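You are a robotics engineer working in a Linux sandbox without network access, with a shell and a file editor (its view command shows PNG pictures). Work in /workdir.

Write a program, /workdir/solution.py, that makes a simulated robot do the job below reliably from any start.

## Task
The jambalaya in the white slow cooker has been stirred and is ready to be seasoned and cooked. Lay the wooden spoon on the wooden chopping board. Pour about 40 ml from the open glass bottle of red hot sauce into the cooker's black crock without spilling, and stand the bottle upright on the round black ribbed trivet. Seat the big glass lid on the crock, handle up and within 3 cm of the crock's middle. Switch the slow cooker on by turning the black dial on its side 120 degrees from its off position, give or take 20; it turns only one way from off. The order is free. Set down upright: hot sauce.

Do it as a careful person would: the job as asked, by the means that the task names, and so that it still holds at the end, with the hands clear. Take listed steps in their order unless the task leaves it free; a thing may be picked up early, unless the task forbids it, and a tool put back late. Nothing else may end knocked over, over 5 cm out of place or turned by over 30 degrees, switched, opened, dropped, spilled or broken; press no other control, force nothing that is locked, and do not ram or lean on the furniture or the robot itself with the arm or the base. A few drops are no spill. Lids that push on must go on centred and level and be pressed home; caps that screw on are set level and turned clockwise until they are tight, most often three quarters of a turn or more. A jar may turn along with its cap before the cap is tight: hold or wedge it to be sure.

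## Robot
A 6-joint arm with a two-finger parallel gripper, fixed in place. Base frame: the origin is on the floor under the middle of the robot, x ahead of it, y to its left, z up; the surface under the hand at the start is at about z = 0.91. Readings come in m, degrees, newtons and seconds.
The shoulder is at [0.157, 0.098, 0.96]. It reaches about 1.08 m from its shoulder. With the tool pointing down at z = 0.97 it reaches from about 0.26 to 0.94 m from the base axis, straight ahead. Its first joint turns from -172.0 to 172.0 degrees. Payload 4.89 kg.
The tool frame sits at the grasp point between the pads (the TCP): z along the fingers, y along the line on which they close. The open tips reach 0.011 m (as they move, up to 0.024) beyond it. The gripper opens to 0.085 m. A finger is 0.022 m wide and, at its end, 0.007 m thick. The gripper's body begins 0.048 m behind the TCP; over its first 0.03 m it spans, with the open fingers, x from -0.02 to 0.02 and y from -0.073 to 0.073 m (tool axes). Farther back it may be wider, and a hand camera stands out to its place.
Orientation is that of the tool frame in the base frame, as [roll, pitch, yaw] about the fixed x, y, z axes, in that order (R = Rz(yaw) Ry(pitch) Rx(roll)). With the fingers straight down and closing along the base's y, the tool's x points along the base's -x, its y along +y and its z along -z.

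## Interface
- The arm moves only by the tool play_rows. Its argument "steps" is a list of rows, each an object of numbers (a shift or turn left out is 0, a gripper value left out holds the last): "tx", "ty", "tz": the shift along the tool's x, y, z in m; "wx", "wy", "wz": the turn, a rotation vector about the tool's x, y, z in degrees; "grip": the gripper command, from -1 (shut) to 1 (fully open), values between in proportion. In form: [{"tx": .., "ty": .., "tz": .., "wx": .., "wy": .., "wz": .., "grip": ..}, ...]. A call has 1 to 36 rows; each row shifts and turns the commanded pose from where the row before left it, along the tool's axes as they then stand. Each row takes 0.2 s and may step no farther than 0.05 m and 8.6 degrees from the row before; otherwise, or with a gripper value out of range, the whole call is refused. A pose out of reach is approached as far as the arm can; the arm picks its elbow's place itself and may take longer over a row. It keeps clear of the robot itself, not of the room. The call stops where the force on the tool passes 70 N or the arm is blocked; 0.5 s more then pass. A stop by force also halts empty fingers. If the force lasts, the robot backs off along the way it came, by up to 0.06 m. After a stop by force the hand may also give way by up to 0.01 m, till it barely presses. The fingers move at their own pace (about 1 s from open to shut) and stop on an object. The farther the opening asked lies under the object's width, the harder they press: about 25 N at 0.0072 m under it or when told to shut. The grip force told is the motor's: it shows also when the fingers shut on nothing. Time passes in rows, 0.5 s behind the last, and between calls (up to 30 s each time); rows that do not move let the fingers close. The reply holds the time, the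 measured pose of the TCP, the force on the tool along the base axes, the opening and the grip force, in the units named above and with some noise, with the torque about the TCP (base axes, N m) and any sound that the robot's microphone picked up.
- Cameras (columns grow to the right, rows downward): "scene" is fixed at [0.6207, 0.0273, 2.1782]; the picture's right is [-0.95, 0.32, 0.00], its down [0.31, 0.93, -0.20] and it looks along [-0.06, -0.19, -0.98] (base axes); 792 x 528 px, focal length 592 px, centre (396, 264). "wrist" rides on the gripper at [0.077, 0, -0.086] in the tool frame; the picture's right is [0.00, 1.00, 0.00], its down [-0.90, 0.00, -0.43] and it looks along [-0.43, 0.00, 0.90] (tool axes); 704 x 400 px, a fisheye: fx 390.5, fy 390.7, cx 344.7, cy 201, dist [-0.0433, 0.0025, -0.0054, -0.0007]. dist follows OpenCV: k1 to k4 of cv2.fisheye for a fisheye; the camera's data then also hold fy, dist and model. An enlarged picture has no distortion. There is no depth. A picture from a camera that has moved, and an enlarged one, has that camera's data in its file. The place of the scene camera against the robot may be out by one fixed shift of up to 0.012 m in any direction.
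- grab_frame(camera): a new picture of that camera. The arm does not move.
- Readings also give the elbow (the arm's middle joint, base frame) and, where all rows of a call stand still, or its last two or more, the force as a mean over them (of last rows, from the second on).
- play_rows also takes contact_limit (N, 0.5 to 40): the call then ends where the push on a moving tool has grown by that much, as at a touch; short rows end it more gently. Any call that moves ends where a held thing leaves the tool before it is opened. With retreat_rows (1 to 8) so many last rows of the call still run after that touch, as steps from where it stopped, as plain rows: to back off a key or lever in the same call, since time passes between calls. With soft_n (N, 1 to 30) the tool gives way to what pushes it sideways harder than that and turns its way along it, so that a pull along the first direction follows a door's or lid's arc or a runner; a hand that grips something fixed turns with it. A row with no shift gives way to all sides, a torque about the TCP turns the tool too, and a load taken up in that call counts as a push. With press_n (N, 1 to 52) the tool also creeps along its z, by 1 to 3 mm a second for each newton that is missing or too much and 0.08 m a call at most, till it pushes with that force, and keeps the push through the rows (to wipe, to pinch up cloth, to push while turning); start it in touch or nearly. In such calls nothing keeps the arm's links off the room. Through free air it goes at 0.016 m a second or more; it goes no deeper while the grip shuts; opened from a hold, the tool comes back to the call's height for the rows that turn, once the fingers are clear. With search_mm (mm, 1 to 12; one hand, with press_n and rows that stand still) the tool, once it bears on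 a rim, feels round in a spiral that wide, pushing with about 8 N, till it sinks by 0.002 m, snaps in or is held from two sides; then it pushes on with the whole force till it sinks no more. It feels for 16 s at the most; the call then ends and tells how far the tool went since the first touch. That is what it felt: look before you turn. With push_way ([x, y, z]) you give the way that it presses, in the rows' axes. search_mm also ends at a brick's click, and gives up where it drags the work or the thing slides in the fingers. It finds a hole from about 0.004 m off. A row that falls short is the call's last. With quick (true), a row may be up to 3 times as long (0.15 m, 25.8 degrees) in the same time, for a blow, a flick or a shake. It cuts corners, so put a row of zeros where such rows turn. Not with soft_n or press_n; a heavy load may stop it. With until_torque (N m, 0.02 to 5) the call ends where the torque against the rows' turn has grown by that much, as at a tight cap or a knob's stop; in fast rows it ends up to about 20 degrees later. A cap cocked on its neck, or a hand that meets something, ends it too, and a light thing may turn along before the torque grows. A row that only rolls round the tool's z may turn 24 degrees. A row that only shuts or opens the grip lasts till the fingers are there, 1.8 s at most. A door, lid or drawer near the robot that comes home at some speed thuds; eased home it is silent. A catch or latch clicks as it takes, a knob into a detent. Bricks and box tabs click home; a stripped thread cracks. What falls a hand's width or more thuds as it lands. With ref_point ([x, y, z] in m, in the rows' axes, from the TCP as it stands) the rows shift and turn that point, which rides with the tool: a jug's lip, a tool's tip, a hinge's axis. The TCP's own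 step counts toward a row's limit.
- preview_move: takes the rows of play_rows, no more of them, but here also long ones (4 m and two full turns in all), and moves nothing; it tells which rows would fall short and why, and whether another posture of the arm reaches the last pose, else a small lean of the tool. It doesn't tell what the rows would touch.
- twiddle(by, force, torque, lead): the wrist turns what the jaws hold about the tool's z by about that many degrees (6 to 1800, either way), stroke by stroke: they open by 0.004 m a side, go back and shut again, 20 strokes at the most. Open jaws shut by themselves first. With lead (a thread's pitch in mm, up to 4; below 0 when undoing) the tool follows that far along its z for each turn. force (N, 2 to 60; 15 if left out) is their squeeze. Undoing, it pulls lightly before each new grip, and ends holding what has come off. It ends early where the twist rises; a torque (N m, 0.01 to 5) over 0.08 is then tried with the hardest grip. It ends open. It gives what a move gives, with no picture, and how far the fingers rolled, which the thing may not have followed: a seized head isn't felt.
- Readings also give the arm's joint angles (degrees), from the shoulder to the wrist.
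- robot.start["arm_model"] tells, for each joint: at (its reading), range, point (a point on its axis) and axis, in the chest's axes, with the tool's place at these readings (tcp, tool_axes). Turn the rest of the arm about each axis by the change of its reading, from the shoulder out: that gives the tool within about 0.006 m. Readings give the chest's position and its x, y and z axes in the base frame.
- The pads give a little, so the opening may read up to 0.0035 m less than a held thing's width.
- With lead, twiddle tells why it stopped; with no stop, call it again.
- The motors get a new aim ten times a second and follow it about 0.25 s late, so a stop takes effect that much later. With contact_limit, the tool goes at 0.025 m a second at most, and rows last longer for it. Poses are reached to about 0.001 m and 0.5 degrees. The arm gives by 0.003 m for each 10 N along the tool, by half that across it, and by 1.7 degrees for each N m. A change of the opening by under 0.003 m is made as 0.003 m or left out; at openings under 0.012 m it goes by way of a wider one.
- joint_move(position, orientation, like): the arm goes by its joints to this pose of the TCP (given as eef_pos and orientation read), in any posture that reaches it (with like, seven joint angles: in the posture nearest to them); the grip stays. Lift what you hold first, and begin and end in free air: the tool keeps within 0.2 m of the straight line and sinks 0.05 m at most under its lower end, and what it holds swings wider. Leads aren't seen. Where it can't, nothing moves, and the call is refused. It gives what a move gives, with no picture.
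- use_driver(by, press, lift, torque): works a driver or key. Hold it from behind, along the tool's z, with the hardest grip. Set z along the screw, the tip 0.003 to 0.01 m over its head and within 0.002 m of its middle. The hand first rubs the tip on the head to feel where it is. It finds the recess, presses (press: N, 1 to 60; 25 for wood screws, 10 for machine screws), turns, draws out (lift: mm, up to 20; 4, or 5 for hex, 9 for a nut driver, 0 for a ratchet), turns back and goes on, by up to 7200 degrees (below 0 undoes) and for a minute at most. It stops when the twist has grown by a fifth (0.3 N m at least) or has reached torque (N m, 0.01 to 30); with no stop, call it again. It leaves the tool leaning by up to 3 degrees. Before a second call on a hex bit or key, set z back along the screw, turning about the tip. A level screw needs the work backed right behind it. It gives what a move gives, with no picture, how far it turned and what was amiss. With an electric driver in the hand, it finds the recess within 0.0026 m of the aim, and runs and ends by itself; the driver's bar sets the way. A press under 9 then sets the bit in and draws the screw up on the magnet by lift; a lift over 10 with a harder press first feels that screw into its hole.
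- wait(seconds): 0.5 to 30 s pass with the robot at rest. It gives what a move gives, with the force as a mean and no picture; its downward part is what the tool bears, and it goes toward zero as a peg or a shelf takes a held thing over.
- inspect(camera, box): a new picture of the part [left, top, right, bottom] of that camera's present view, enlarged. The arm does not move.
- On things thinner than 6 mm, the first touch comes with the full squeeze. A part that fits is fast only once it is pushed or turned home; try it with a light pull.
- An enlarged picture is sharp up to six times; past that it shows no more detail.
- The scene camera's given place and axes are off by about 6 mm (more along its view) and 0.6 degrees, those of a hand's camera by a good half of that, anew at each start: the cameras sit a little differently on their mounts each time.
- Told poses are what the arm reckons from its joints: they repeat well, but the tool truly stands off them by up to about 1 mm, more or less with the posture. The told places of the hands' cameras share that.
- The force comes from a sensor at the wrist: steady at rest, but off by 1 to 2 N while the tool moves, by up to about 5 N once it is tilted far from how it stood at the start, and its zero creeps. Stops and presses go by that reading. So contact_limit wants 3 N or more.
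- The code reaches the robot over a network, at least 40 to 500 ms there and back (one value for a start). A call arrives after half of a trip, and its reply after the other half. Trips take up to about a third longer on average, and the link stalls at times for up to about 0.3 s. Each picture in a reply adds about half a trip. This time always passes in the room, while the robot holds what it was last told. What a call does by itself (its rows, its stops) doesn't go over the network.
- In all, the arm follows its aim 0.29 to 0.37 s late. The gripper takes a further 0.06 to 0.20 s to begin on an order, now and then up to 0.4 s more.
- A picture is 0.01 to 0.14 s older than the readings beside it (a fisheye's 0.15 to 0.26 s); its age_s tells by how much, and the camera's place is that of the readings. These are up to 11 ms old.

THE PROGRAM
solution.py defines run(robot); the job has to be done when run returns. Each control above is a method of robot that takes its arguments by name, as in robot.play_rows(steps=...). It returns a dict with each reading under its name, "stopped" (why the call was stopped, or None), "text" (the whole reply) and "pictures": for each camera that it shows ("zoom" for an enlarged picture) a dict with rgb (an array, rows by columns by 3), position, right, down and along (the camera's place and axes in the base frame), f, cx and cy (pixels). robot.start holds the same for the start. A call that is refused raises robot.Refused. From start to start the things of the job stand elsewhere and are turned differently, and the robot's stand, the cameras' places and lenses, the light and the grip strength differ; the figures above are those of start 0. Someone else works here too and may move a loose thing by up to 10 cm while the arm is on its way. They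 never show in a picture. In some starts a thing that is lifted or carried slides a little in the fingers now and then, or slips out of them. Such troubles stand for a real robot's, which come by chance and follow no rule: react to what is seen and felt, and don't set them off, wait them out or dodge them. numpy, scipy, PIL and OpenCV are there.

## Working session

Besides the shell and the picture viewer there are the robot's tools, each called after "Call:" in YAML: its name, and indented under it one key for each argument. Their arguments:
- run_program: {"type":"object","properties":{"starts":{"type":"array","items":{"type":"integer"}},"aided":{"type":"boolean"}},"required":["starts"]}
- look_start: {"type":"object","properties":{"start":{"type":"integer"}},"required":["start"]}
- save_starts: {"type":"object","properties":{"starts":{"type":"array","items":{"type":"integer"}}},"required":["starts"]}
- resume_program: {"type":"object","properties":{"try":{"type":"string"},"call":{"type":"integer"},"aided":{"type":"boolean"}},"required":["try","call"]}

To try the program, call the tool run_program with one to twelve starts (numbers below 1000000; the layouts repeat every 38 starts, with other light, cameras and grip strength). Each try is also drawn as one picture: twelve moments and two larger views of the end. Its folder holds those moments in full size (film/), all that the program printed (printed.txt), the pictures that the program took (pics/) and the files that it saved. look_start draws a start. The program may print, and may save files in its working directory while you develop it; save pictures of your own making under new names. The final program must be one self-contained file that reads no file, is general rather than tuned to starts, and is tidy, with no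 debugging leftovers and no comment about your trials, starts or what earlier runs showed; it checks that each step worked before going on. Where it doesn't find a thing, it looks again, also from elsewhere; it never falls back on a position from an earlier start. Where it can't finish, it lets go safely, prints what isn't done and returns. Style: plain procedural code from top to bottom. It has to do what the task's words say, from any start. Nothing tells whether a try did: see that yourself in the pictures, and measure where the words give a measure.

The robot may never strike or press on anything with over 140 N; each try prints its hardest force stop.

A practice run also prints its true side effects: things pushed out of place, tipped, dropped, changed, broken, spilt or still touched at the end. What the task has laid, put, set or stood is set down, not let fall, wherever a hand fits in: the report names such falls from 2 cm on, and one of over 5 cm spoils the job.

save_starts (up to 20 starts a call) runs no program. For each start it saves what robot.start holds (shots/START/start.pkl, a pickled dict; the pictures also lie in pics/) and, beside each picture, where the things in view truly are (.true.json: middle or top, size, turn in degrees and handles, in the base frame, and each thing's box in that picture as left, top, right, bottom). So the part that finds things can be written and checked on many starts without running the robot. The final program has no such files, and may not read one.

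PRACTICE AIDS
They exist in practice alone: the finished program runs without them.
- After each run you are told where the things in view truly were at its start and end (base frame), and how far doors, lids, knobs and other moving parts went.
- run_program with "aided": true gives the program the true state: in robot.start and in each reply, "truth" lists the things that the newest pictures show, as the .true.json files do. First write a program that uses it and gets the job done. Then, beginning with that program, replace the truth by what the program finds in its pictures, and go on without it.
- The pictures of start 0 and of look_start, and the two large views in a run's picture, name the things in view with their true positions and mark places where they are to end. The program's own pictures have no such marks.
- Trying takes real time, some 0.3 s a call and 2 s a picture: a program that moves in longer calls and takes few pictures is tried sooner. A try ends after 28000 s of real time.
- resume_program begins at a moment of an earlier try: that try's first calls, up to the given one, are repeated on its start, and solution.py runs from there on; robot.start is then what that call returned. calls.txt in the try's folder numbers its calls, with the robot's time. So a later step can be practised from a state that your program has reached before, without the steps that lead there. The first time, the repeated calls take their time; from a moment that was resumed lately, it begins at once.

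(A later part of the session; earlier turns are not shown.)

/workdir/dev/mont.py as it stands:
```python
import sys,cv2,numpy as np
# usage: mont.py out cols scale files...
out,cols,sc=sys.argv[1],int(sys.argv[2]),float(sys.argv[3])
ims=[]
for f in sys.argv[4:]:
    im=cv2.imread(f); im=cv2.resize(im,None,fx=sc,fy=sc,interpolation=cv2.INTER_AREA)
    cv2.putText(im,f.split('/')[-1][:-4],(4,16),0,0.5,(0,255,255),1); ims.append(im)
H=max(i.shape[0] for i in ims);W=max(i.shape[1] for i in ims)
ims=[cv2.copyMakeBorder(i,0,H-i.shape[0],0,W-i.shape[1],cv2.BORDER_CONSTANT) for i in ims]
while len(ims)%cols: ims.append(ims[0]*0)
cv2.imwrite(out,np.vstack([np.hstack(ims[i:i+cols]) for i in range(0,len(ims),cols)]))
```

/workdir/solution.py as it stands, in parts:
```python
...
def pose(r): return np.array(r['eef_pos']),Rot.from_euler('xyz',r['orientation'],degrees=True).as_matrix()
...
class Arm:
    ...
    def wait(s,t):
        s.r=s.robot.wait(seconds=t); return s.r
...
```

View /workdir/view/a.png

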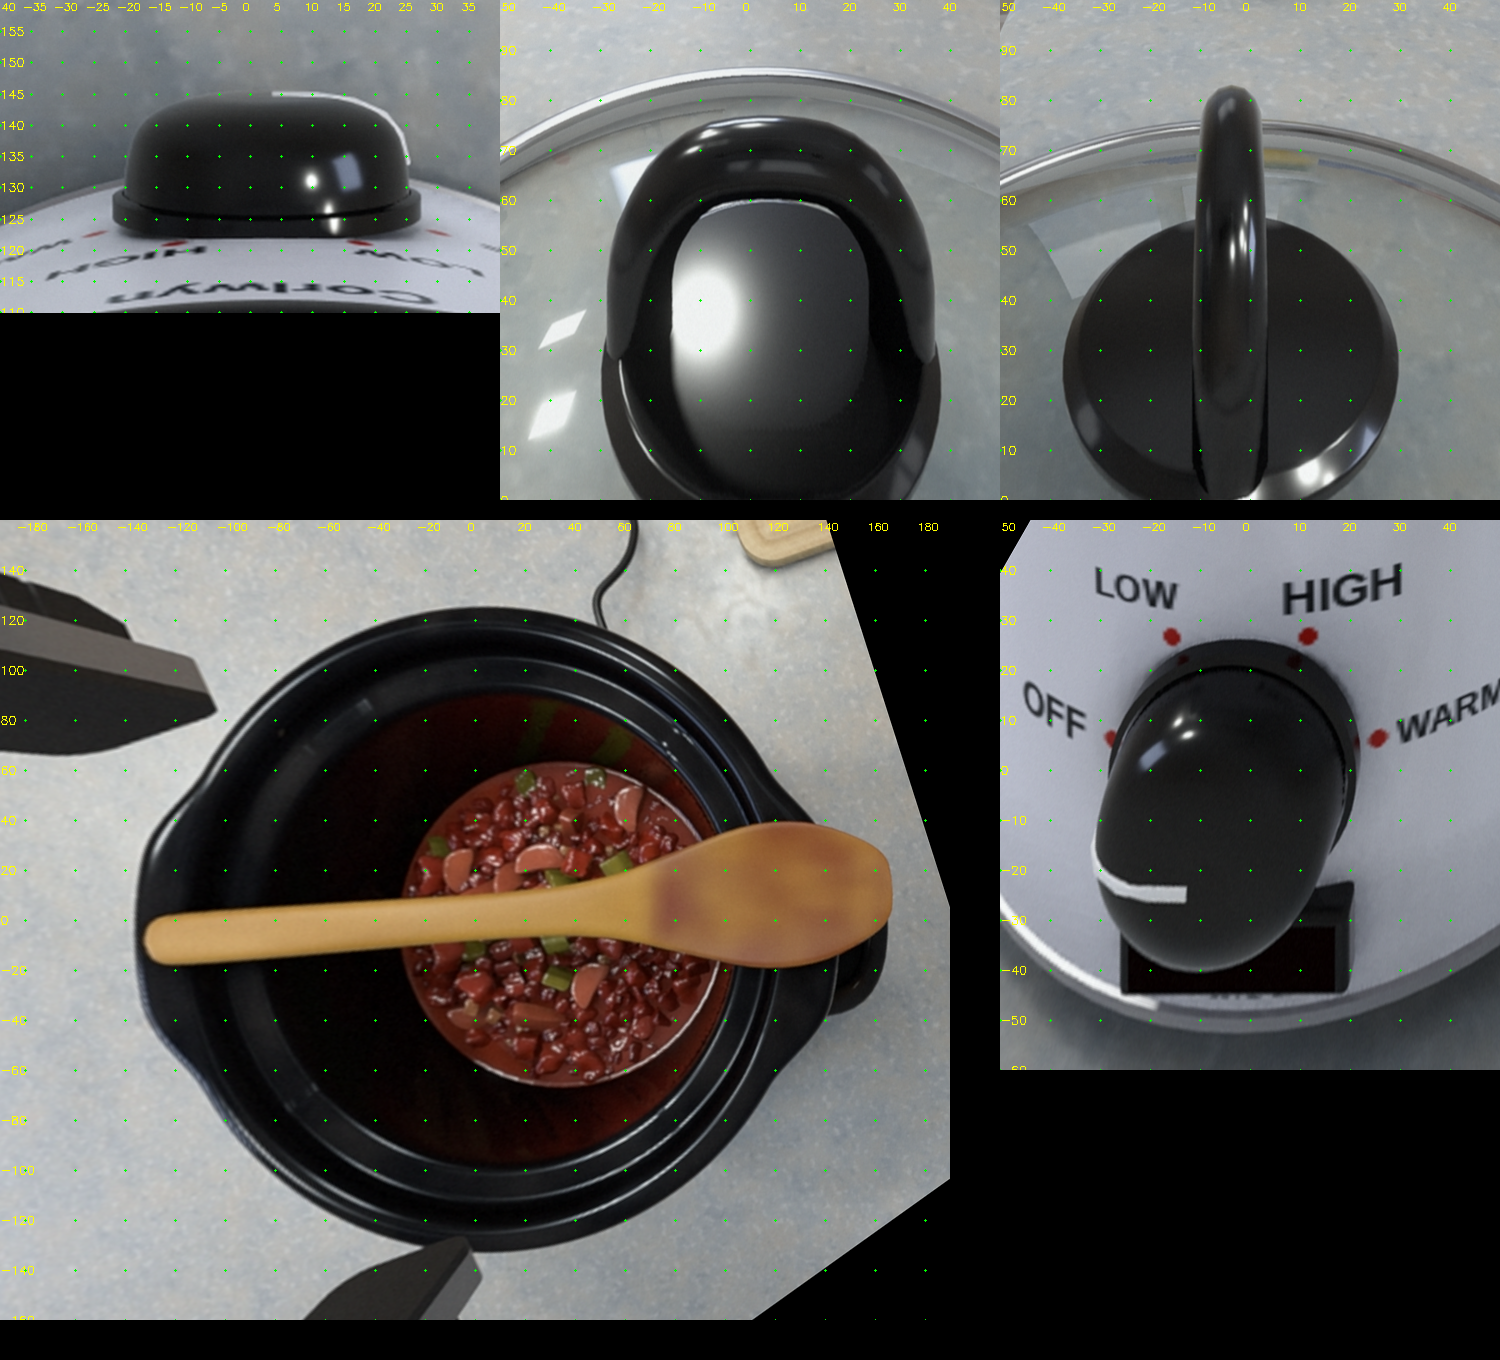

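```bash
cd /workdir; mkdir -p src; cat > src/a_base.py <<'E'
"""Season and start the slow cooker: spoon onto the board, 40 ml of hot sauce into the crock,
bottle onto the trivet, lid onto the crock, dial to 120 degrees.

Lengths are in metres, angles in degrees, volumes in ml. A pose is a pair (position, rotation).
"""
from types import SimpleNamespace

import cv2
import numpy as np
from scipy import ndimage, optimize
from scipy.spatial.transform import Rotation

UP = np.array([0.0, 0.0, 1.0])
COUNTER = 0.91

# The arm and its hand.
SHOULDER = np.array([0.06, 0.0, 0.96])
UPPER_ARM, FOREARM, WRIST_SIDE, WRIST_LINK, HAND = 0.425, 0.392, 0.134, 0.1, 0.242
JOINT_RANGE = np.array([[-170, 170], [-95, 112], [2, 164], [-66, 273], [0, 170], [-175, 175]])
FULL_OPENING = 0.085
CAMERA_PLACE, CAMERA_PITCH = np.array([0.077, 0.0, -0.086]), 25.5
HAND_BALLS = np.array([[0.08, 0, -0.09, 0.022], [-0.045, 0, -0.095, 0.022], [0, 0, -0.07, 0.03],
                       [0, 0.05, -0.06, 0.024], [0, -0.05, -0.06, 0.024]])
FINGER_BALLS = np.array([[0, 0.04, 0, 0.02], [0, -0.04, 0, 0.02]])

# The things, with heights above the counter.
CROCK_RADIUS, CROCK_TOP, LID_SEAT = 0.131, 0.2, 0.187
DIAL_HEIGHT, DIAL_FOOT, DIAL_FACE, DIAL_RADIUS = 0.068, 0.127, 0.145, 0.0225
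BOARD_LENGTH, BOARD_WIDTH, BOARD_TOP = 0.32, 0.22, 0.01
TRIVET_RADIUS, TRIVET_TOP = 0.09, 0.018
LID_RADIUS, LID_HANDLE = 0.115, 0.071
SPOON_THICKNESS = 0.007
BOTTLE_RADIUS, BOTTLE_HEIGHT = 0.0225, 0.183


class Failed(Exception):
    """A step could not be done."""


# ---------------------------------------------------------------- geometry

def unit(v):
    return np.asarray(v, float) / np.linalg.norm(v)


def heading(angle):
    a = np.radians(angle)
    return np.stack([np.cos(a), np.sin(a), np.zeros_like(a)], -1)


def angle_of(v):
    return np.degrees(np.arctan2(v[1], v[0]))


def bearing(point):
    """The direction from the arm's first axis to a point."""
    return angle_of(point - SHOULDER)


def wrap(angle, period=360):
    return (angle + period / 2) % period - period / 2


def turn(axis, angle):
    return Rotation.from_rotvec(unit(axis) * np.radians(angle)).as_matrix()


def turn_between(a, b):
    """The rotation vector, in base axes, that takes rotation a to rotation b."""
    return Rotation.from_matrix(b @ a.T).as_rotvec(degrees=True)


def axes(z, x):
    z = unit(z)
    x = unit(x - (x @ z) * z)
    return np.column_stack([x, np.cross(z, x), z])


def pointing(direction, dip):
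    """The tool pointing along a compass direction and down by dip, its camera below or behind."""
    return turn(UP, direction) @ turn([0, 1, 0], 90 + dip)


def shifted(pose, shift):
    return pose[0] + shift, pose[1]


def compose(pose, inner):
    return pose[0] + pose[1] @ inner[0], pose[1] @ inner[1]


def inverse(pose):
    return -pose[1].T @ pose[0], pose[1].T


def standing(place, yaw=0.0):
    """The pose of an upright thing."""
    return np.asarray(place, float), turn(UP, yaw)


def apart(a, b):
    return np.hypot(*(a[:2] - b[:2]))


# ---------------------------------------------------------------- the arm's model

def arm_links(q):
    """The tool's pose at joint angles q, and the points and axes along the arm."""
    a = np.radians(q)
    out, side = heading(q[0]), heading(q[0] + 90)
    wrist_lean = a[1] + a[2] - a[3] + np.pi / 2
    upper, fore, link, across = (np.sin(x) * out + np.cos(x) * UP for x in
                                 (a[1], a[1] + a[2], wrist_lean, wrist_lean + np.pi / 2))
    elbow = SHOULDER + UPPER_ARM * upper
    wrist1 = elbow + FOREARM * fore
    wrist2 = wrist1 + WRIST_SIDE * side
    wrist3 = wrist2 + WRIST_LINK * link
    z = across * np.sin(a[4]) + side * np.cos(a[4])
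    x = -link * np.cos(a[5]) - np.cross(z, link) * np.sin(a[5])
    return (wrist3 + HAND * z, axes(z, x)), (elbow, wrist1, wrist2, wrist3, side, link)


def joints_for(pose):
    """The joint angles, elbow up, that give this pose; None if it is out of reach."""
    x, z = pose[1][:, 0], pose[1][:, 2]
    wrist = pose[0] - HAND * z - SHOULDER
    radius = np.hypot(wrist[0], wrist[1])
    if radius <= WRIST_SIDE:
        return None
    q1 = angle_of(wrist) - np.degrees(np.arcsin(WRIST_SIDE / radius))
    out, side = heading(q1), heading(q1 + 90)
    link = unit(np.cross(z, side))
    far, high = (wrist - WRIST_LINK * link) @ out, (wrist - WRIST_LINK * link)[2]
    bend = (far ** 2 + high ** 2 - UPPER_ARM ** 2 - FOREARM ** 2) / (2 * UPPER_ARM * FOREARM)
    if abs(bend) > 1:
        return None
    q3 = np.arccos(bend)
    q2 = np.arctan2(far, high) - np.arctan2(FOREARM * np.sin(q3), UPPER_ARM + FOREARM * bend)
    q4 = q2 + q3 + np.pi / 2 - np.arctan2(link @ out, link[2])
    q6 = np.arctan2(np.cross(-link, x) @ z, -link @ x)
    q = np.array([q1, *np.degrees([q2, q3, q4, np.arccos(z @ side), q6])])
    q[3] = wrap(q[3] - 104) + 104
    return q


def balls_along(a, b, radius, count=6):
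    return np.column_stack([np.linspace(a, b, count), np.full(count, radius)])


def gap_to_rod(balls, a, b, radius):
    along = np.clip((balls[:, :3] - a) @ (b - a) / ((b - a) @ (b - a)), 0, 1)
    return (np.linalg.norm(balls[:, :3] - a - along[:, None] * (b - a), axis=1) - balls[:, 3]).min() - radius


def gap_to_post(balls, place, radius, top):
    beside = np.hypot(*(balls[:, :2] - place[:2]).T) - radius
    above = balls[:, 2] - COUNTER - top
    outside = np.hypot(np.maximum(beside, 0), np.maximum(above, 0))
    return (outside + np.minimum(np.maximum(beside, above), 0) - balls[:, 3]).min()


def obstacles(job, without=()):
    """The known things as upright posts: (place, radius, height)."""
    shapes = {"crock": [(0, CROCK_RADIUS + 0.003, CROCK_TOP), (0, 0.035, CROCK_TOP + 0.07 * job.covered),
                        (0.13, 0.045, CROCK_TOP), (-0.13, 0.045, CROCK_TOP)],
              "bottle": [(0, BOTTLE_RADIUS, 0.13), (0, 0.014, BOTTLE_HEIGHT + TRIVET_TOP)],
              "lid": [(0, LID_RADIUS, 0.025), (0, 0.035, 0.08)],
              "trivet": [(0, TRIVET_RADIUS, TRIVET_TOP)], "board": [(0, 0.16, BOARD_TOP)]}
    posts = []
    for name, (place, rotation) in job.things.items():
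        if name != job.holding and name not in without:
            posts += [(place + along * rotation[:, 0], radius, top) for along, radius, top in shapes.get(name, [])]
    return posts


def clearance(job, q, without=(), tips=True):
    """The least room left at joint angles q: to the things, the counter and the arm itself.
    Nearness to the end of a joint's range counts too, 3 degrees as 0.01 m.
    With tips False, the fingers and their load are meant to be close to things."""
    if q is None:
        return -1.0
    (tcp, rotation), (elbow, wrist1, wrist2, wrist3, side, link) = arm_links(q)
    z = rotation[:, 2]
    wrist = np.vstack([balls_along(wrist1 - 0.025 * side, wrist2, 0.043),
                       balls_along(wrist2 - 0.025 * link, wrist3, 0.043),
                       balls_along(wrist3 - 0.025 * z, tcp - 0.11 * z, 0.041)])
    hand = np.vstack([HAND_BALLS, FINGER_BALLS, job.load])
    hand = np.column_stack([tcp + hand[:, :3] @ rotation.T, hand[:, 3]])
    outer = np.vstack([wrist, hand])
    exposed = np.vstack([balls_along(elbow, wrist1, 0.043, 12), wrist, hand if tips else hand[:len(HAND_BALLS)]])
    gaps = [gap_to_rod(outer, SHOULDER + 0.138 * side, elbow + 0.138 * side, 0.06),
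            gap_to_rod(outer, SHOULDER - 0.2 * UP, SHOULDER + 0.02 * UP, 0.07),
            gap_to_rod(hand, elbow, wrist1, 0.043), (exposed[:, 2] - exposed[:, 3]).min() - COUNTER,
            min((q - JOINT_RANGE[:, 0]).min(), (JOINT_RANGE[:, 1] - q).min(), q[2] - 12, q[4] - 12) / 300]
    return min(gaps + [gap_to_post(exposed, *post) for post in obstacles(job, without)])


def roomiest(job, options, enough=0.03, least=0.005, **how):
    """Of some options, each a list of poses, the first with enough room, or else the roomiest."""
    best, most = None, least
    for poses in options:
        room = min(clearance(job, joints_for(pose), **how) for pose in poses)
        if room >= enough:
            return poses
        if room > most:
            best, most = poses, room
    if best is None:
        raise Failed("the arm has no room there")
    return best


# ---------------------------------------------------------------- moving

def tool_pose(job):
    return np.array(job.now["eef_pos"]), Rotation.from_euler("xyz", job.now["orientation"], degrees=True).as_matrix()


def straight(a, b, step=0.025, swing=5.0):
    spin = turn_between(a[1], b[1])
    count = int(np.ceil(max(np.linalg.norm(b[0] - a[0]) / step, np.linalg.norm(spin) / swing, 1)))
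    return [(a[0] + (b[0] - a[0]) * s, Rotation.from_rotvec(spin * s, degrees=True).as_matrix() @ a[1])
            for s in np.arange(1, count + 1) / count]


def follow(job, poses, **options):
    """Take the tool through poses. Returns why it was stopped on the way, or None."""
    for first in range(0, len(poses), 35):
        part = [tool_pose(job)] + poses[first:first + 35]
        rows = []
        for a, b in zip(part, part[1:]):
            for c, d in zip([a] + straight(a, b, 0.049, 8.4), straight(a, b, 0.049, 8.4)):
                values = [*c[1].T @ (d[0] - c[0]), *c[1].T @ turn_between(c[1], d[1])]
                rows.append(dict(zip(("tx", "ty", "tz", "wx", "wy", "wz"), map(float, values))))
        job.now = job.robot.play_rows(steps=rows[:36], **options)
        if job.now["stopped"]:
            return job.now["stopped"]
    return None


def move(job, pose, step=0.025, swing=5.0, **options):
    return follow(job, straight(tool_pose(job), pose, step, swing), **options)


def pause(job, seconds=0.5):
    job.now = job.robot.wait(seconds=seconds)
    return np.array(job.now["mean force"])


def set_opening(job, width):
    grip = float(np.clip(2 * width / FULL_OPENING - 1, -1, 1))
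    job.now = job.robot.play_rows(steps=[{"grip": grip}, {}])


def joint_route(stations, step):
    """Joint angles from station to station, in steps no longer than about step at the tool."""
    route = []
    for a, b in zip(stations, stations[1:]):
        poses = [arm_links(q)[0] for q in np.linspace(a, b, 9)]
        length = 8 * max(max(np.linalg.norm(d[0] - c[0]), np.linalg.norm(turn_between(c[1], d[1])) / 200)
                         for c, d in zip(poses, poses[1:]))
        count = int(np.ceil(max(length, np.abs(b - a).max() / 240, step) / step))
        route += list(np.linspace(a, b, count + 1)[1:])
    return route


def level_route(stations, step):
    """Poses from station to station, swung round the arm's first axis so that a load stays level."""
    route = []
    for a, b in zip(stations, stations[1:]):
        radii = np.array([apart(a[0], SHOULDER), apart(b[0], SHOULDER)])
        sweep = bearing(b[0]) - bearing(a[0])
        own = turn_between(a[1], turn(UP, -sweep) @ b[1])
        length = np.linalg.norm([np.radians(sweep) * radii.max(), radii[1] - radii[0], b[0][2] - a[0][2]])
        count = int(np.ceil(max(length, (np.linalg.norm(own) + abs(sweep)) / 200, step) / step))
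        for s in np.arange(1, count + 1) / count:
            place = SHOULDER + heading(bearing(a[0]) + s * sweep) * (radii[0] + s * (radii[1] - radii[0]))
            place[2] = a[0][2] + s * (b[0][2] - a[0][2])
            route.append((place, turn(UP, s * sweep) @ Rotation.from_rotvec(s * own, degrees=True).as_matrix() @ a[1]))
    return route


def raised(pose, height, inward):
    """The pose brought up to a height and drawn in toward the arm's first axis."""
    radius = apart(pose[0], SHOULDER)
    shift = heading(bearing(pose[0])) * (np.clip(radius, 0.55 - inward, 0.55 + inward) - radius)
    return shifted(pose, shift + UP * max(height - pose[0][2], 0))


def travel(job, goal):
    """Go to a pose through free air, by the lowest route that keeps clear of everything known."""
    start = tool_pose(job)
    ends = min(clearance(job, joints_for(start)), clearance(job, joints_for(goal)))
    options = [[start, goal]]
    for height in COUNTER + np.array([0.2, 0.27, 0.34, 0.42]):
        for inward in (0.4, 0.15, 0.05):
            over_start, over_goal = raised(start, height, inward), raised(goal, height, inward)
            options += [[start, over_start, goal], [start, over_goal, goal], [start, over_start, over_goal, goal]]
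    best, most = None, min(ends - 0.005, 0.005)
    for stations in options:
        if job.holding:
            poses = level_route(stations, 0.02)
            route = [joints_for(pose) for pose in poses]
        elif all(joints_for(pose) is not None for pose in stations):
            route = joint_route([joints_for(pose) for pose in stations], 0.035)
            poses = [arm_links(q)[0] for q in route]
        else:
            continue
        if any(q is None for q in route) or np.abs(np.diff([joints_for(start)] + route, axis=0)).max() > 30:
            continue
        room = min(clearance(job, q) for q in route)
        if room > most:
            best, most = poses, room
        if room >= min(ends - 0.002, 0.04):
            break
    if best is None:
        raise Failed("there is no clear way for the arm")
    stop = follow(job, best)
    if stop or np.linalg.norm(tool_pose(job)[0] - goal[0]) > 0.02:
        raise Failed(f"the arm did not get through ({stop})")
E
cat > src/b_cam.py <<'E'


# ---------------------------------------------------------------- pictures

def project(picture, points):
    """The pixel places of points in the base frame; NaN for points behind the camera."""
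    offset = np.asarray(points) - picture["position"]
    x, y, z = offset @ picture["right"], offset @ picture["down"], offset @ picture["along"]
    scale = 1 / np.where(z > 0.01, z, np.nan)
    if picture.get("model") == "fisheye":
        radius = np.hypot(x, y) + 1e-9
        angle = np.arctan(radius * scale)
        scale = angle * np.polyval([*picture["dist"][::-1], 1], angle ** 2) / radius
    return np.stack([picture["cx"] + picture["f"] * x * scale,
                     picture["cy"] + picture.get("fy", picture["f"]) * y * scale], -1)


def camera_at(eye, target, behind):
    """The tool's pose for the hand camera to look from eye at target, standing out toward behind."""
    rotation = axes(target - eye, behind) @ turn([0, 1, 0], CAMERA_PITCH)
    return eye - rotation @ CAMERA_PLACE, rotation
E
cat > dev/aided1.py <<'E'

import pickle
LOG=[]
def snap(job,tag,camera='wrist',box=None):
    pause(job)
    r=job.robot.grab_frame(camera=camera) if box is None else job.robot.inspect(camera=camera,box=box)
    c=list(r['pictures'].values())[0]; T={}
    for t in r.get('truth',[]): T.setdefault(t['name'],{}).update(t)
    LOG.append((tag,c,T,{k:v for k,v in job.now.items() if k not in('pictures','truth')})); use(job,T); return c
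def use(job,T):
    for n,k in [('stoneware crock','crock'),('bamboo spoon','spoon'),('chopping board','board'),('hot sauce bottle','bottle'),('trivet','trivet'),('glass lid','lid')]:
        if n in T:
            t=T[n]; p=np.array(t.get('centre',t.get('top'))); p[2]=t['foot_top_z'][0] if k in('spoon','bottle','lid') else COUNTER
            if k in job.things and k!=job.holding and apart(p,job.things[k][0])>0.01: print('MOVED',k,job.things[k][0],p,job.now['time_s'])
            job.things[k]=standing(p,t['yaw'])
    if 'heat dial' in T: job.dial=T['heat dial']
def say(job,tag): print(tag,job.now['time_s'],np.round(job.now['eef_pos'],4),job.now['ft_force'],job.now['opening'],job.now['gripper_force'],job.now['stopped'])
def grab(job,name,load):
    set_opening(job,0); say(job,'closed '+name)
    job.holding=name; job.grip=compose(inverse(tool_pose(job)),job.things[name])
    load=np.array(load,float); job.load=np.column_stack([job.grip[0]+load[:,:3]@job.grip[1].T,load[:,3]])
def release(job,w):
    set_opening(job,w); job.things[job.holding]=compose(tool_pose(job),job.grip); job.holding=None; job.load=np.zeros((0,4))
def views(target,dists,elevs,dirs):
    return [[camera_at(target-heading(a)*d*np.cos(np.radians(e))+UP*d*np.sin(np.radians(e)),target,-heading(a)-UP)] for d in dists for e in elevs for a in dirs]
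def do_spoon(job):
    c=job.things['crock'][0]+UP*CROCK_TOP; b=bearing(c)
    travel(job,roomiest(job,views(c-heading(b)*-0.02,[0.36,0.33,0.3],[65,58,50],[b]))[0]); snap(job,'crock')
    for k in range(2):
        p,R=job.things['spoon']; g=p+R[:,0]*0.03; a=b+wrap(angle_of(R[:,0])-b,180)
        poses=roomiest(job,[[(g+UP*0.017+UP*0.09,pointing(a,d)),(g+UP*0.017,pointing(a,d))] for d in (90,80,70)],without=['crock'],tips=False)
        if k==0: travel(job,poses[0]); snap(job,'spoonpre')
    set_opening(job,0.05); move(job,poses[0]); move(job,poses[1],0.01,contact_limit=8); say(job,'at spoon')
    grab(job,'spoon',[(x,0,0,0.03) for x in (-0.14,-0.07,0,0.07,0.13)])
    move(job,shifted(tool_pose(job),UP*0.07),0.01); say(job,'lifted'); snap(job,'spoonheld')
    for k in range(2):
        p,R=job.things['board']
        opts=[compose(standing(p+UP*BOARD_TOP,angle_of(R[:,0])+f),inverse(job.grip)) for f in (0,180)]
        opts.sort(key=lambda o:np.linalg.norm(turn_between(tool_pose(job)[1],o[1])))
        poses=roomiest(job,[[shifted(o,UP*0.18),o] for o in opts],tips=False)
        if k==0: travel(job,poses[0]); snap(job,'board')
    move(job,shifted(poses[1],UP*0.025)); move(job,shifted(poses[1],-UP*0.01),0.003,contact_limit=5); say(job,'spoon down'); print(poses[1][0])
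    release(job,0.05); move(job,poses[0]); set_opening(job,0.085); snap(job,'spoonlaid')
PROFILE=np.array([[0.004,0.0205],[0.097,0.0205],[0.133,0.008],[0.183,0.008]])
def volume(tilt,d):
    h=np.linspace(0.004,0.183,360); r=np.interp(h,*PROFILE.T); t=np.radians(tilt)
    y=np.clip((d-h*np.cos(t))/max(np.sin(t),1e-4)/r,-1,1)
    return (r*r*(np.pi-np.arccos(y)+y*np.sqrt(1-y*y))).mean()*0.179e6
def capacity(tilt): return volume(tilt,0.183*np.cos(np.radians(tilt))-0.008*np.sin(np.radians(tilt)))
def pour_pose(job,a,tilt):
    c=job.things['crock'][0]; t=np.radians(tilt)
    grip_dir=angle_of(inverse(job.grip)[1][:,2])
    R=turn(heading(a),tilt)@turn(UP,a-grip_dir-5)
    mouth=c+heading(a-90)*-0.02+UP*(CROCK_TOP+0.09+0.2*max(np.cos(t),0)**1.5)
    return compose((mouth-R[:,2]*BOTTLE_HEIGHT,R),inverse(job.grip))
def take_bottle(job):
    snap(job,'scene','scene')
    for k in range(2):
        p=job.things['bottle'][0]; b=bearing(p); g=p+UP*0.088
        poses=roomiest(job,[[(g-heading(b+a)*0.12+UP*0.04,pointing(b+a,30)),(g-heading(b+a)*0.05,pointing(b+a,30)),(g,pointing(b+a,30))] for a in (60,50,70,40,80,90,100,30,110,120)],without=['bottle'],tips=False,enough=0.025)
        if k==0: travel(job,poses[0]); snap(job,'bottlepre')
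    move(job,poses[1]); move(job,poses[2],0.01,contact_limit=6); say(job,'at bottle'); snap(job,'bottleopen')
    grab(job,'bottle',[(0,0,z,0.023) for z in (0.02,0.06,0.1,0.14,0.17)])
    snap(job,'bottleheld0'); move(job,shifted(tool_pose(job),UP*0.08),0.01); say(job,'lifted'); snap(job,'bottleheld')
def pour(job):
    b=bearing(job.things['crock'][0])
    opts={a:[pour_pose(job,b+a,t) for t in (0,30,60,80,95)] for a in (65,60,70,55,75,50,80,85,90)}
    best=roomiest(job,list(opts.values()),enough=0.02); a=b+[k for k in opts if opts[k] is best][0]; print('pour dir',a-b,[joints_for(p).round() for p in best])
    travel(job,best[0]); snap(job,'p0'); now=0
    for t in TILTS:
        if t is None: snap(job,'z%g'%now,box=[230,110,460,390]); continue
        if t<0:
            for i in range(int(-t)): print('   ',job.now['time_s'],pause(job,1.0))
            continue
        follow(job,[pour_pose(job,a,x) for x in np.linspace(now,t,int(abs(t-now)/3)+2)[1:]]); now=t; say(job,'tilt %g cap %.1f'%(t,capacity(t)))
def place_bottle(job):
    for k in range(2):
        p=job.things['trivet'][0]+UP*TRIVET_TOP; b=bearing(p); gd=angle_of(inverse(job.grip)[1][:,2])
        opts=[compose(standing(p,b+a-gd),inverse(job.grip)) for a in (60,50,70,40,80,90,100,30,110,120)]
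        poses=roomiest(job,[[shifted(o,UP*0.06-unit(o[1][:,2]*[1,1,0])*0.1),shifted(o,UP*0.04),o] for o in opts],tips=False,enough=0.025)
        if k==0: travel(job,poses[0]); snap(job,'trivet'); snap(job,'scene','scene')
    move(job,poses[1]); move(job,shifted(poses[2],UP*0.015)); move(job,shifted(poses[2],-UP*0.01),0.003,contact_limit=5); say(job,'bottle down'); print(poses[2][0])
    release(job,0.085); back=-unit(poses[2][1][:,2]*[1,1,0])
    move(job,shifted(poses[2],back*0.06),0.01); move(job,shifted(poses[2],back*0.12+UP*0.04)); snap(job,'bottleput')
def do_lid(job):
    p=job.things['lid'][0]+UP*0.04; b=bearing(p)
    travel(job,roomiest(job,views(p,[0.3],[55,65],[b,b+30,b+60]))[0]); snap(job,'lid')
    for k in range(2):
        p,R=job.things['lid']; g=p+UP*(LID_HANDLE+0.003); a=b+wrap(angle_of(R[:,0])-b,180)
        poses=roomiest(job,[[(g+UP*0.1-heading(x)*0.05,pointing(x,d)),(g+UP*0.04,pointing(x,d)),(g,pointing(x,d))] for d in (70,75) for x in (a,a+180)],without=['lid'],tips=False)
        if k==0: travel(job,poses[0]); snap(job,'lidpre')
    set_opening(job,0.06); move(job,poses[1]); move(job,poses[2],0.01,contact_limit=8); say(job,'at lid')
    grab(job,'lid',[(*(heading(a)[:2]*0.1),0.01,0.02) for a in range(0,360,30)]); f0=pause(job,1); snap(job,'lidheld0')
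    move(job,shifted(tool_pose(job),UP*0.08),0.01); say(job,'lifted'); print(pause(job,1)-f0); snap(job,'lidheld')
    p=job.things['crock'][0]+UP*LID_SEAT; b=bearing(p); gd=angle_of(inverse(job.grip)[1][:,2])
    opts=[compose(standing(p,b+a-gd),inverse(job.grip)) for a in (0,15,-15,30)]
    poses=roomiest(job,[[shifted(o,UP*0.06),o] for o in opts],tips=False)
    travel(job,poses[0]); snap(job,'lidover')
    move(job,shifted(poses[1],UP*0.025)); move(job,shifted(poses[1],-UP*0.02),0.003,contact_limit=10); say(job,'lid down'); print(poses[1][0]); snap(job,'liddown')
    release(job,0.06); job.covered=True; move(job,shifted(poses[1],UP*0.05),0.01); set_opening(job,0.085)
    c=job.things['crock'][0]+UP*CROCK_TOP
    travel(job,roomiest(job,views(c,[0.36,0.33,0.3],[58,50],[b]))[0]); snap(job,'lidput')
def dial_pose(D,n,tilt,az,cam,back=0):
    R=turn(-n,az)@axes(-n*np.cos(np.radians(tilt))-UP*np.sin(np.radians(tilt)),UP*cam)
    return D+n*back-R[:,2]*0.0,R
def do_dial(job):
    c=job.things['crock'][0]; n=heading(angle_of(job.things['crock'][1][:,0])-90); D=c+UP*DIAL_HEIGHT+n*DIAL_FOOT
    travel(job,roomiest(job,views(D,[0.3,0.27],[40,50],[angle_of(-n)+a for a in (30,45,60)]))[0]); snap(job,'dial')
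    stroke=30
    opts=[]
    for tilt in (20,15,25):
        for az in (10,20,0,30):
            for cam in (1,-1):
                tip=0.0205*np.cos(np.radians(tilt))+0.011*np.sin(np.radians(tilt))+0.002
                ps=[dial_pose(D+n*tip+turn(-n,az+x)@UP*0.0,n,tilt,az+x,cam) for x in (0,stroke/2,stroke)]
                ps=[(p+(R[:,2]-n*(R[:,2]@n))*-0.014,R) for p,R in ps]
                opts.append([shifted(ps[0],-ps[0][1][:,2]*0.06+UP*0.02)]+ps)
    poses=roomiest(job,opts,tips=False,enough=0.02); print([joints_for(p).round() for p in poses],[clearance(job,joints_for(p),tips=False).round(3) for p in poses])
    travel(job,poses[0]); snap(job,'dialpre'); set_opening(job,0.06)
    move(job,shifted(poses[1],n*0.025),0.01); move(job,poses[1],0.005,contact_limit=8); say(job,'at dial')
    for k in range(4):
        f0=pause(job); set_opening(job,0); say(job,'closed'); print(pause(job)-f0,job.now['moment'])
        follow(job,straight(poses[1],poses[2],0.01,3)+straight(poses[2],poses[3],0.01,3)); say(job,'turned'); print(job.now['moment'],job.now['text'].split('\n')[-1])
        snap(job,'dialheld'); print(job.dial['now']); set_opening(job,0.06); snap(job,'dialopen'); print(job.dial['now'])
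        if k<3: follow(job,straight(poses[3],poses[2],0.01,5)+straight(poses[2],poses[1],0.01,5))
    move(job,shifted(poses[3],n*0.025),0.01); move(job,poses[0]); snap(job,'dialend')
TILTS=[None,60,None,75,None,-2,0,None]
def new_job(robot):
    job=SimpleNamespace(robot=robot,now=robot.start,things={},holding=None,load=np.zeros((0,4)),covered=False); T={}
    for t in robot.start['truth']: T.setdefault(t['name'],{}).update(t)
    use(job,T); return job
def run(robot):
    job=new_job(robot)
    try:
        snap(job,'start'); do_spoon(job); take_bottle(job); pour(job); place_bottle(job); do_lid(job); do_dial(job)
    finally: pickle.dump(LOG,open('log.pkl','wb'))
E
sed -i 's/^TILTS=.*/TILTS=[None,60,None,72,None,-2,80,-4,None,84,-6,None,88,-10,None,-5,None,75,None,0,None]/' dev/aided1.py
cat src/a_base.py src/b_cam.py dev/aided1.py > solution.py; python3 -c "
exec(open('solution.py').read())
print([(t,round(capacity(t),1)) for t in range(60,100,2)], volume(0,0.081),volume(0,0.105))"
```

```text
[(60, np.float64(154.4)), (62, np.float64(154.1)), (64, np.float64(153.9)), (66, np.float64(153.6)), (68, np.float64(153.2)), (70, np.float64(152.8)), (72, np.float64(152.2)), (74, np.float64(150.1)), (76, np.float64(146.1)), (78, np.float64(139.9)), (80, np.float64(130.2)), (82, np.float64(115.1)), (84, np.float64(96.3)), (86, np.float64(76.0)), (88, np.float64(55.6)), (90, np.float64(36.2)), (92, np.float64(19.2)), (94, np.float64(6.2)), (96, np.float64(1.0)), (98, np.float64(0.0))] 101.75126640294437 131.90917878165465
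```

Call:
run_program:
  starts: [0]
  aided: true

```text
start 0: the program ran to its end; ended at 352 s after 191 calls; force stops 0; side effects: none; picture: runs/011_start0/film.png
truly, at the start (base frame, m): bamboo spoon middle [0.73, -0.2, 1.113], turned 165.0 degrees; chopping board top [0.45, -0.59, 0.92], turned -93.0 degrees; hot sauce bottle middle [0.335, -0.331, 1.001], turned 172.0 degrees; stoneware crock middle [0.75, -0.2, 1.043], turned 161.0 degrees; trivet top [0.397, -0.107, 0.928], turned 66.0 degrees; glass lid middle [0.394, 0.212, 0.949], turned 87.0 degrees; crock rim top [0.75, -0.2, 1.097], turned -90.0 degrees; heat dial middle [0.794, -0.074, 0.978], turned to 0.0 degrees (shut 0.0, open 180.0); trivet middle [0.397, -0.107, 0.919], turned 66.0 degrees
truly, at the end (base frame, m): bamboo spoon middle [0.45, -0.589, 0.925], turned 87.0 degrees; chopping board top [0.45, -0.59, 0.92], turned -93.0 degrees; hot sauce bottle middle [0.335, -0.331, 1.001], turned 172.0 degrees; stoneware crock middle [0.75, -0.2, 1.043], turned 161.0 degrees; trivet top [0.397, -0.107, 0.928], turned 66.0 degrees; glass lid middle [0.75, -0.2, 1.136], turned -16.0 degrees; crock rim top [0.75, -0.2, 1.097], turned -90.0 degrees; heat dial middle [0.793, -0.074, 0.978], turned to 120.1 degrees (shut 0.0, open 180.0); slow cooker middle [0.75, -0.2, 0.998], turned 161.0 degrees; peeled shrimp middle [0.701, 0.219, 0.921], turned 30.0 degrees; peeled shrimp middle [0.749, 0.241, 0.921], turned 45.0 degrees; peeled shrimp middle [0.662, 0.235, 0.921], turned -102.0 degrees; peeled shrimp middle [0.76, 0.284, 0.921], turned 126.0 degrees; shrimp dish middle [0.705, 0.275, 0.932], turned -90.0 degrees; peeled shrimp middle [0.707, 0.279, 0.921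], turned -19.0 degrees; peeled shrimp middle [0.649, 0.288, 0.921], turned -88.0 degrees
truly, parts that move: heat dial turns from 0 (shut) to 180 (open) degrees: 0 at the start, 0 to 122.8 on the way, 120.1 at the end; kitchen timer's dial turns from 0 (shut) to 355 (open) degrees: 0 at the start, 0 to 0 on the way, 0 at the end; top island drawer unit drawer slides from 0 (shut) to 475 (open) mm: 0 at the start, 0 to 0 on the way, 0 at the end
.26  3.43 -3.22]
    136.7 [-4.28  3.41 -3.22]
    138.6 [-4.3   3.4  -3.23]
    140.5 [-4.29  3.43 -3.19]
    142.5 [-4.31  3.44 -3.21]
    145.8 [-4.26  3.46 -3.23]
    148.4 [-4.23  3.43 -3.23]
    150.3 [-4.24  3.44 -3.21]
    152.3 [-4.21  3.44 -3.21]
    154.2 [-4.2   3.44 -3.22]
tilt 75 cap 148.3 160.3 [ 0.6193 -0.2422  1.2214] [-3.6, 2.5, -3.3] 0.0 18.1 None
tilt 0 cap 157.2 168.6 [ 0.6519 -0.2693  1.3491] [-0.2, 1.4, -3.7] 0.0 17.9 None
bottle down 188.3 [ 0.3116 -0.1881  1.0508] [-0.4, 1.3, -3.0] 0.0 18.1 None
[ 0.31138393 -0.18777331  1.0609    ]
MOVED bottle [ 0.39697201 -0.10756047  0.9173365 ] [ 0.335 -0.331  0.91 ] 196.5
at lid 215.5 [0.3935 0.2119 0.983 ] [-1.0, 0.4, -1.1] 0.0605 0.0 None
closed lid 217.8 [0.3937 0.2119 0.9832] [0.2, 0.6, -0.7] 0.0123 24.8 None
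lifted 224.4 [0.3934 0.2114 1.0631] [-0.7, 0.5, -7.2] 0.0123 24.5 None
[ 0.1  -0.16 -6.78]
lid down 247.7 [ 0.7499 -0.1998  1.1709] [1.2, -0.3, -3.3] 0.0123 24.6 stopped in row 12: the force on the tool changed by as much as was asked; the commanded pose now lies on the row's line, as far along as the tool got
[ 0.74996776 -0.19968542  1.1702    ]
[array([  5.,  62.,  22.,  43., 146., 136.]), array([  1.,  55.,  44.,  62., 148., 131.]), array([  2.,  50.,  56.,  77., 152., 138.]), array([  3.,  47.,  65.,  91., 157., 145.])] [np.float64(0.023), np.float64(0.017), np.float64(0.014), np.float64(0.008)]
at dial 278.1 [ 0.7992 -0.0556  0.984 ] [1.4, 1.8, 4.9] 0.0598 0.0 None
closed 282.2 [ 0.8    -0.0554  0.9844] [0.6, 2.2, 5.6] 0.0444 24.4 None
[0.11 0.34 0.73] [0.5, 0.0, -0.12]
turned 286.9 [ 0.7973 -0.0542  0.9837] [7.3, 2.7, 6.4] 0.0444 24.8 None
[0.56, 0.15, -0.19] chest axes: [[1.0, 0.0, -0.0001], [0.0, 1.0, 0.0], [0.0001, 0.0, 1.0]]
30.2
30.1
closed 299.6 [ 0.7989 -0.0573  0.9835] [4.9, 0.8, 4.1] 0.0448 24.6 None
[ 3.8  -0.67  0.68] [0.37, 0.01, -0.18]
turned 304.3 [ 0.7969 -0.0564  0.9833] [7.7, -2.7, 4.0] 0.0448 24.4 None
[0.48, 0.12, -0.2] heard: click
60.4
60.3
closed 316.6 [ 0.7999 -0.0547  0.984 ] [6.1, -0.6, 3.9] 0.0441 24.4 None
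[ 6.09 -2.27  0.18] [0.39, -0.02, -0.13]
turned 321.2 [ 0.7975 -0.0538  0.9832] [13.0, 3.4, 4.6] 0.0441 24.8 None
[0.45, 0.15, 0.09] chest axes: [[1.0, 0.0, -0.0003], [0.0, 1.0, -0.0001], [0.0003, 0.0001, 1.0]]
91.0
91.0
closed 334.2 [ 0.7988 -0.0571  0.9845] [8.0, -0.8, 4.7] 0.0444 24.7 None
[ 6.69 -1.76  1.49] [0.39, -0.02, 0.15]
turned 338.9 [ 0.7962 -0.0563  0.9838] [8.2, -2.7, 8.0] 0.0444 24.5 None
[0.53, 0.12, -0.06] heard: click
122.8
120.1
```

```bash
cd /workdir; head -14 runs/011_start0/printed.txt | cut -c1-260; ls -l --time-style=full-iso runs/011_start0 | head
```

```text
at spoon 18.9 [ 0.7017 -0.1927  1.1272] [0.1, 0.3, -0.5] 0.0504 0.1 None
closed spoon 21.0 [ 0.7017 -0.1926  1.1271] [-0.2, 0.3, 0.2] 0.028 25.1 None
lifted 23.6 [ 0.7016 -0.1925  1.1963] [0.1, -0.5, -0.9] 0.028 25.2 None
spoon down 39.9 [ 0.4517 -0.5612  0.9455] [0.2, -0.5, 0.0] 0.028 24.2 stopped in row 9: the force on the tool changed by as much as was asked; the commanded pose now lies on the row's line, as far along as the tool got
[ 0.45135439 -0.56077988  0.9371    ]
at bottle 60.3 [ 0.223  -0.3675  1.043 ] [1.1, 0.4, -2.5] 0.0851 0.1 None
closed bottle 65.0 [ 0.223  -0.3672  1.0429] [1.3, 0.7, -2.6] 0.0 18.1 None
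lifted 68.3 [ 0.2228 -0.3672  1.044 ] [1.3, 0.9, -2.5] 0.0 18.1 None
pour dir 65.0 [array([-55.,  18.,  50.,  56.,  37., -88.]), array([-54.,  30.,  31.,  25.,  42., -83.]), array([-53.,  39.,  31.,   9.,  46., -75.]), array([-53.,  45.,  32.,   0.,  47., -70.]), array([-53.,  50.,  27., -11.,  47., -66.])]
tilt 60 cap 154.4 87.0 [ 0.6224 -0.2439  1.2535] [-3.3, 2.0, -3.5] 0.0 17.8 None
tilt 72 cap 152.2 91.1 [ 0.6201 -0.2419  1.2265] [-3.8, 2.7, -3.1] 0.0 17.6 None
    92.6 [-3.77  2.5  -3.15]
    95.1 [-3.77  2.53 -3.16]
tilt 80 cap 130.2 98.8 [ 0.6193 -0.2416  1.2141] [-4.1, 2.7, -3.5] 0.0 18.4 None
total 42864
-rw-r--r-- 1 agent agent     3654 1970-01-01 00:00:00.000000000 +0000 calls.txt
drwxr-xr-x 2 agent agent     4096 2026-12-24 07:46:27.597800355 +0000 film
-rw-r--r-- 1 agent agent  1628868 1970-01-01 00:00:00.000000000 +0000 film.png
-rw-r--r-- 1 agent agent 42214510 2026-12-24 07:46:11.357799761 +0000 log.pkl
drwxr-xr-x 2 agent agent     4096 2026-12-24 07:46:11.317063594 +0000 pics
-rw-r--r-- 1 agent agent     4363 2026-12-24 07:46:06.717799592 +0000 printed.txt
-rw-r--r-- 1 agent agent    24254 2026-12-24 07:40:56.627114501 +0000 solution.py
```

```bash
cd /workdir; python3 - <<'E'
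import pickle
L=pickle.load(open('runs/011_start0/log.pkl','rb'))
print([(i,l[0]) for i,l in enumerate(L)])
for l in L:
    if l[0] in('bottlepre','bottleopen'): print(l[3]['text'])
E
sed -n 25,45p runs/011_start0/calls.txt; ls runs/011_start0/film
```

```text
[(0, 'start'), (1, 'crock'), (2, 'spoonpre'), (3, 'spoonheld'), (4, 'board'), (5, 'spoonlaid'), (6, 'scene'), (7, 'bottlepre'), (8, 'bottleopen'), (9, 'bottleheld0'), (10, 'bottleheld'), (11, 'p0'), (12, 'z0'), (13, 'z60'), (14, 'z72'), (15, 'z80'), (16, 'z84'), (17, 'z88'), (18, 'z88'), (19, 'z75'), (20, 'z0'), (21, 'trivet'), (22, 'scene'), (23, 'bottleput'), (24, 'lid'), (25, 'lidpre'), (26, 'lidheld0'), (27, 'lidheld'), (28, 'lidover'), (29, 'liddown'), (30, 'lidput'), (31, 'dial'), (32, 'dialpre'), (33, 'dialheld'), (34, 'dialopen'), (35, 'dialheld'), (36, 'dialopen'), (37, 'dialheld'), (38, 'dialopen'), (39, 'dialheld'), (40, 'dialopen'), (41, 'dialend')]
time_s: 57.1
eef_pos: [0.2217, -0.3683, 1.044]
orientation: [158.5, 50.8, 170.2]
ft_force: [1.6, 0.7, -3.2]
mean force: [1.51, 0.54, -2.99]
moment: [0.08, -0.37, -0.07]
opening: 0.0851
gripper_force: 0.1
joint angles: [-111.7, -5.4, 0.0, 115.0, 68.8, 51.0, -127.2]
elbow: [0.0809, 0.0342, 1.383]
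chest position: [-0.0, 0.0, 0.9601]
chest axes: [[1.0, 0.0, 0.0], [0.0, 1.0, 0.0], [0.0, 0.0, 1.0]]
time_s: 61.7
eef_pos: [0.223, -0.3674, 1.0429]
orientation: [158.6, 51.3, 170.3]
ft_force: [1.3, 0.3, -2.6]
mean force: [1.26, 0.44, -2.51]
moment: [0.09, -0.34, -0.06]
opening: 0.0851
gripper_force: 0.1
joint angles: [-111.7, -5.4, 0.0, 115.3, 68.8, 50.6, -127.7]
elbow: [0.0809, 0.0342, 1.383]
chest position: [-0.0, 0.0, 0.9601]
chest axes: [[1.0, 0.0, 0.0], [0.0, 1.0, 0.0], [0.0, 0.0, 1.0]]
25 48.3 s grab_frame
26 50.0 s wait
27 50.4 s grab_frame
28 55.7 s play_rows
29 57.1 s wait
30 57.6 s grab_frame
31 59.0 s play_rows
32 60.3 s play_rows
33 61.7 s wait
34 62.1 s grab_frame
35 65.0 s play_rows
36 66.4 s wait
37 66.8 s grab_frame
38 68.3 s play_rows
39 69.7 s wait
40 70.1 s grab_frame
41 77.6 s play_rows
42 79.0 s wait
43 79.5 s grab_frame
44 81.1 s wait
45 81.6 s inspect
00_0s.png
01_19s.png
02_46s.png
03_62s.png
04_93s.png
05_110s.png
06_141s.png
07_169s.png
08_204s.png
09_241s.png
10_304s.png
11_352s.png
```

```bash
cd /workdir; python3 dev/mont.py view/a.png 2 1 runs/011_start0/film/03_62s.png runs/011_start0/film/10_304s.png; cat > dev/t1.py <<'E'

def run(robot):
    job=SimpleNamespace(robot=robot,now=robot.start,things={},holding=None,load=np.zeros((0,4)),covered=False)
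    print(job.now['text'])
    g=np.array([0.335,-0.331,0.998]); 
    r=robot.preview_move(steps=[{'tz':0.02}]*3); print(r['text'])
    move(job,(g-heading(18)*0.05,tool_pose(job)[1])); print(job.now['text'])
E
cat src/a_base.py src/b_cam.py dev/t1.py > solution.py
```

```text
(no output)
```

Call:
resume_program:
  try: "runs/011_start0"
  call: 28
  aided: true

```text
start 0: the program ran to its end; ended at 58 s after 2 calls; force stops 0; side effects: none; picture: runs/012_start0/film.png
truly, at the start (base frame, m): bamboo spoon middle [0.73, -0.2, 1.113], turned 165.0 degrees; chopping board top [0.45, -0.59, 0.92], turned -93.0 degrees; hot sauce bottle middle [0.335, -0.331, 1.001], turned 172.0 degrees; stoneware crock middle [0.75, -0.2, 1.043], turned 161.0 degrees; trivet top [0.397, -0.107, 0.928], turned 66.0 degrees; glass lid middle [0.394, 0.212, 0.949], turned 87.0 degrees; crock rim top [0.75, -0.2, 1.097], turned -90.0 degrees; heat dial middle [0.794, -0.074, 0.978], turned to 0.0 degrees (shut 0.0, open 180.0); trivet middle [0.397, -0.107, 0.919], turned 66.0 degrees
truly, at the end (base frame, m): bamboo spoon middle [0.45, -0.589, 0.925], turned 87.0 degrees; chopping board top [0.45, -0.59, 0.92], turned -93.0 degrees; hot sauce bottle middle [0.335, -0.331, 1.001], turned 172.0 degrees; stoneware crock middle [0.75, -0.2, 1.043], turned 161.0 degrees; trivet top [0.397, -0.107, 0.928], turned 66.0 degrees; glass lid middle [0.394, 0.212, 0.949], turned 87.0 degrees; crock rim top [0.75, -0.2, 1.097], turned -90.0 degrees; heat dial middle [0.794, -0.074, 0.978], turned to 0.0 degrees (shut 0.0, open 180.0); trivet middle [0.397, -0.107, 0.919], turned 66.0 degrees; bamboo chopping board middle [0.45, -0.59, 0.915], turned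 -90.0 degrees; top island drawer unit drawer middle [0.541, -0.23, 0.778], slid to 0.0 (shut 0.0, open 0.475); slow cooker cord middle [0.651, -0.585, 0.924]
truly, parts that move: heat dial turns from 0 (shut) to 180 (open) degrees: 0 at the start, 0 to 0 on the way, 0 at the end; top island drawer unit drawer slides from 0 (shut) to 475 (open) mm: 0 at the start, 0 to 0 on the way, 0 at the end; kitchen timer's dial turns from 0 (shut) to 355 (open) degrees: 0 at the start, 0 to 0 on the way, 0 at the end
time_s: 55.7
eef_pos: [0.2216, -0.3684, 1.0441]
orientation: [158.5, 50.8, 170.3]
ft_force: [1.5, 0.7, -2.9]
moment: [0.06, -0.34, -0.09]
opening: 0.0851
gripper_force: 0.0
joint angles: [-111.7, -5.4, 0.0, 115.0, 68.8, 51.0, -127.3]
elbow: [0.0811, 0.0349, 1.3828]
out of reach, approached as far as the arm can: row 20 (row 20: the arm would meet the robot's body; short by 0.008 m and 7.0 degrees)
joints allow a turn about the tool's z of: [300.0, -40.0]
chest position: [-0.0, 0.0, 0.9601]
chest axes: [[1.0, 0.0, 0.0], [0.0, 1.0, 0.0], [0.0, 0.0, 1.0]]
every row is in reach
time_s: 58.0
eef_pos: [0.287, -0.3453, 0.9975]
orientation: [158.4, 50.8, 170.3]
ft_force: [1.1, 0.2, -2.9]
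moment: [0.1, -0.38, -0.04]
opening: 0.0851
gripper_force: 0.0
joint angles: [-103.6, -6.0, 0.0, 124.2, 82.9, 46.1, -118.9]
elbow: [0.0771, 0.0419, 1.3831]
joints allow a turn about the tool's z of: [290.0, -50.0]
chest position: [-0.0, 0.0, 0.9601]
chest axes: [[1.0, 0.0, 0.0], [0.0, 1.0, 0.0], [0.0, 0.0, 1.0]]
```

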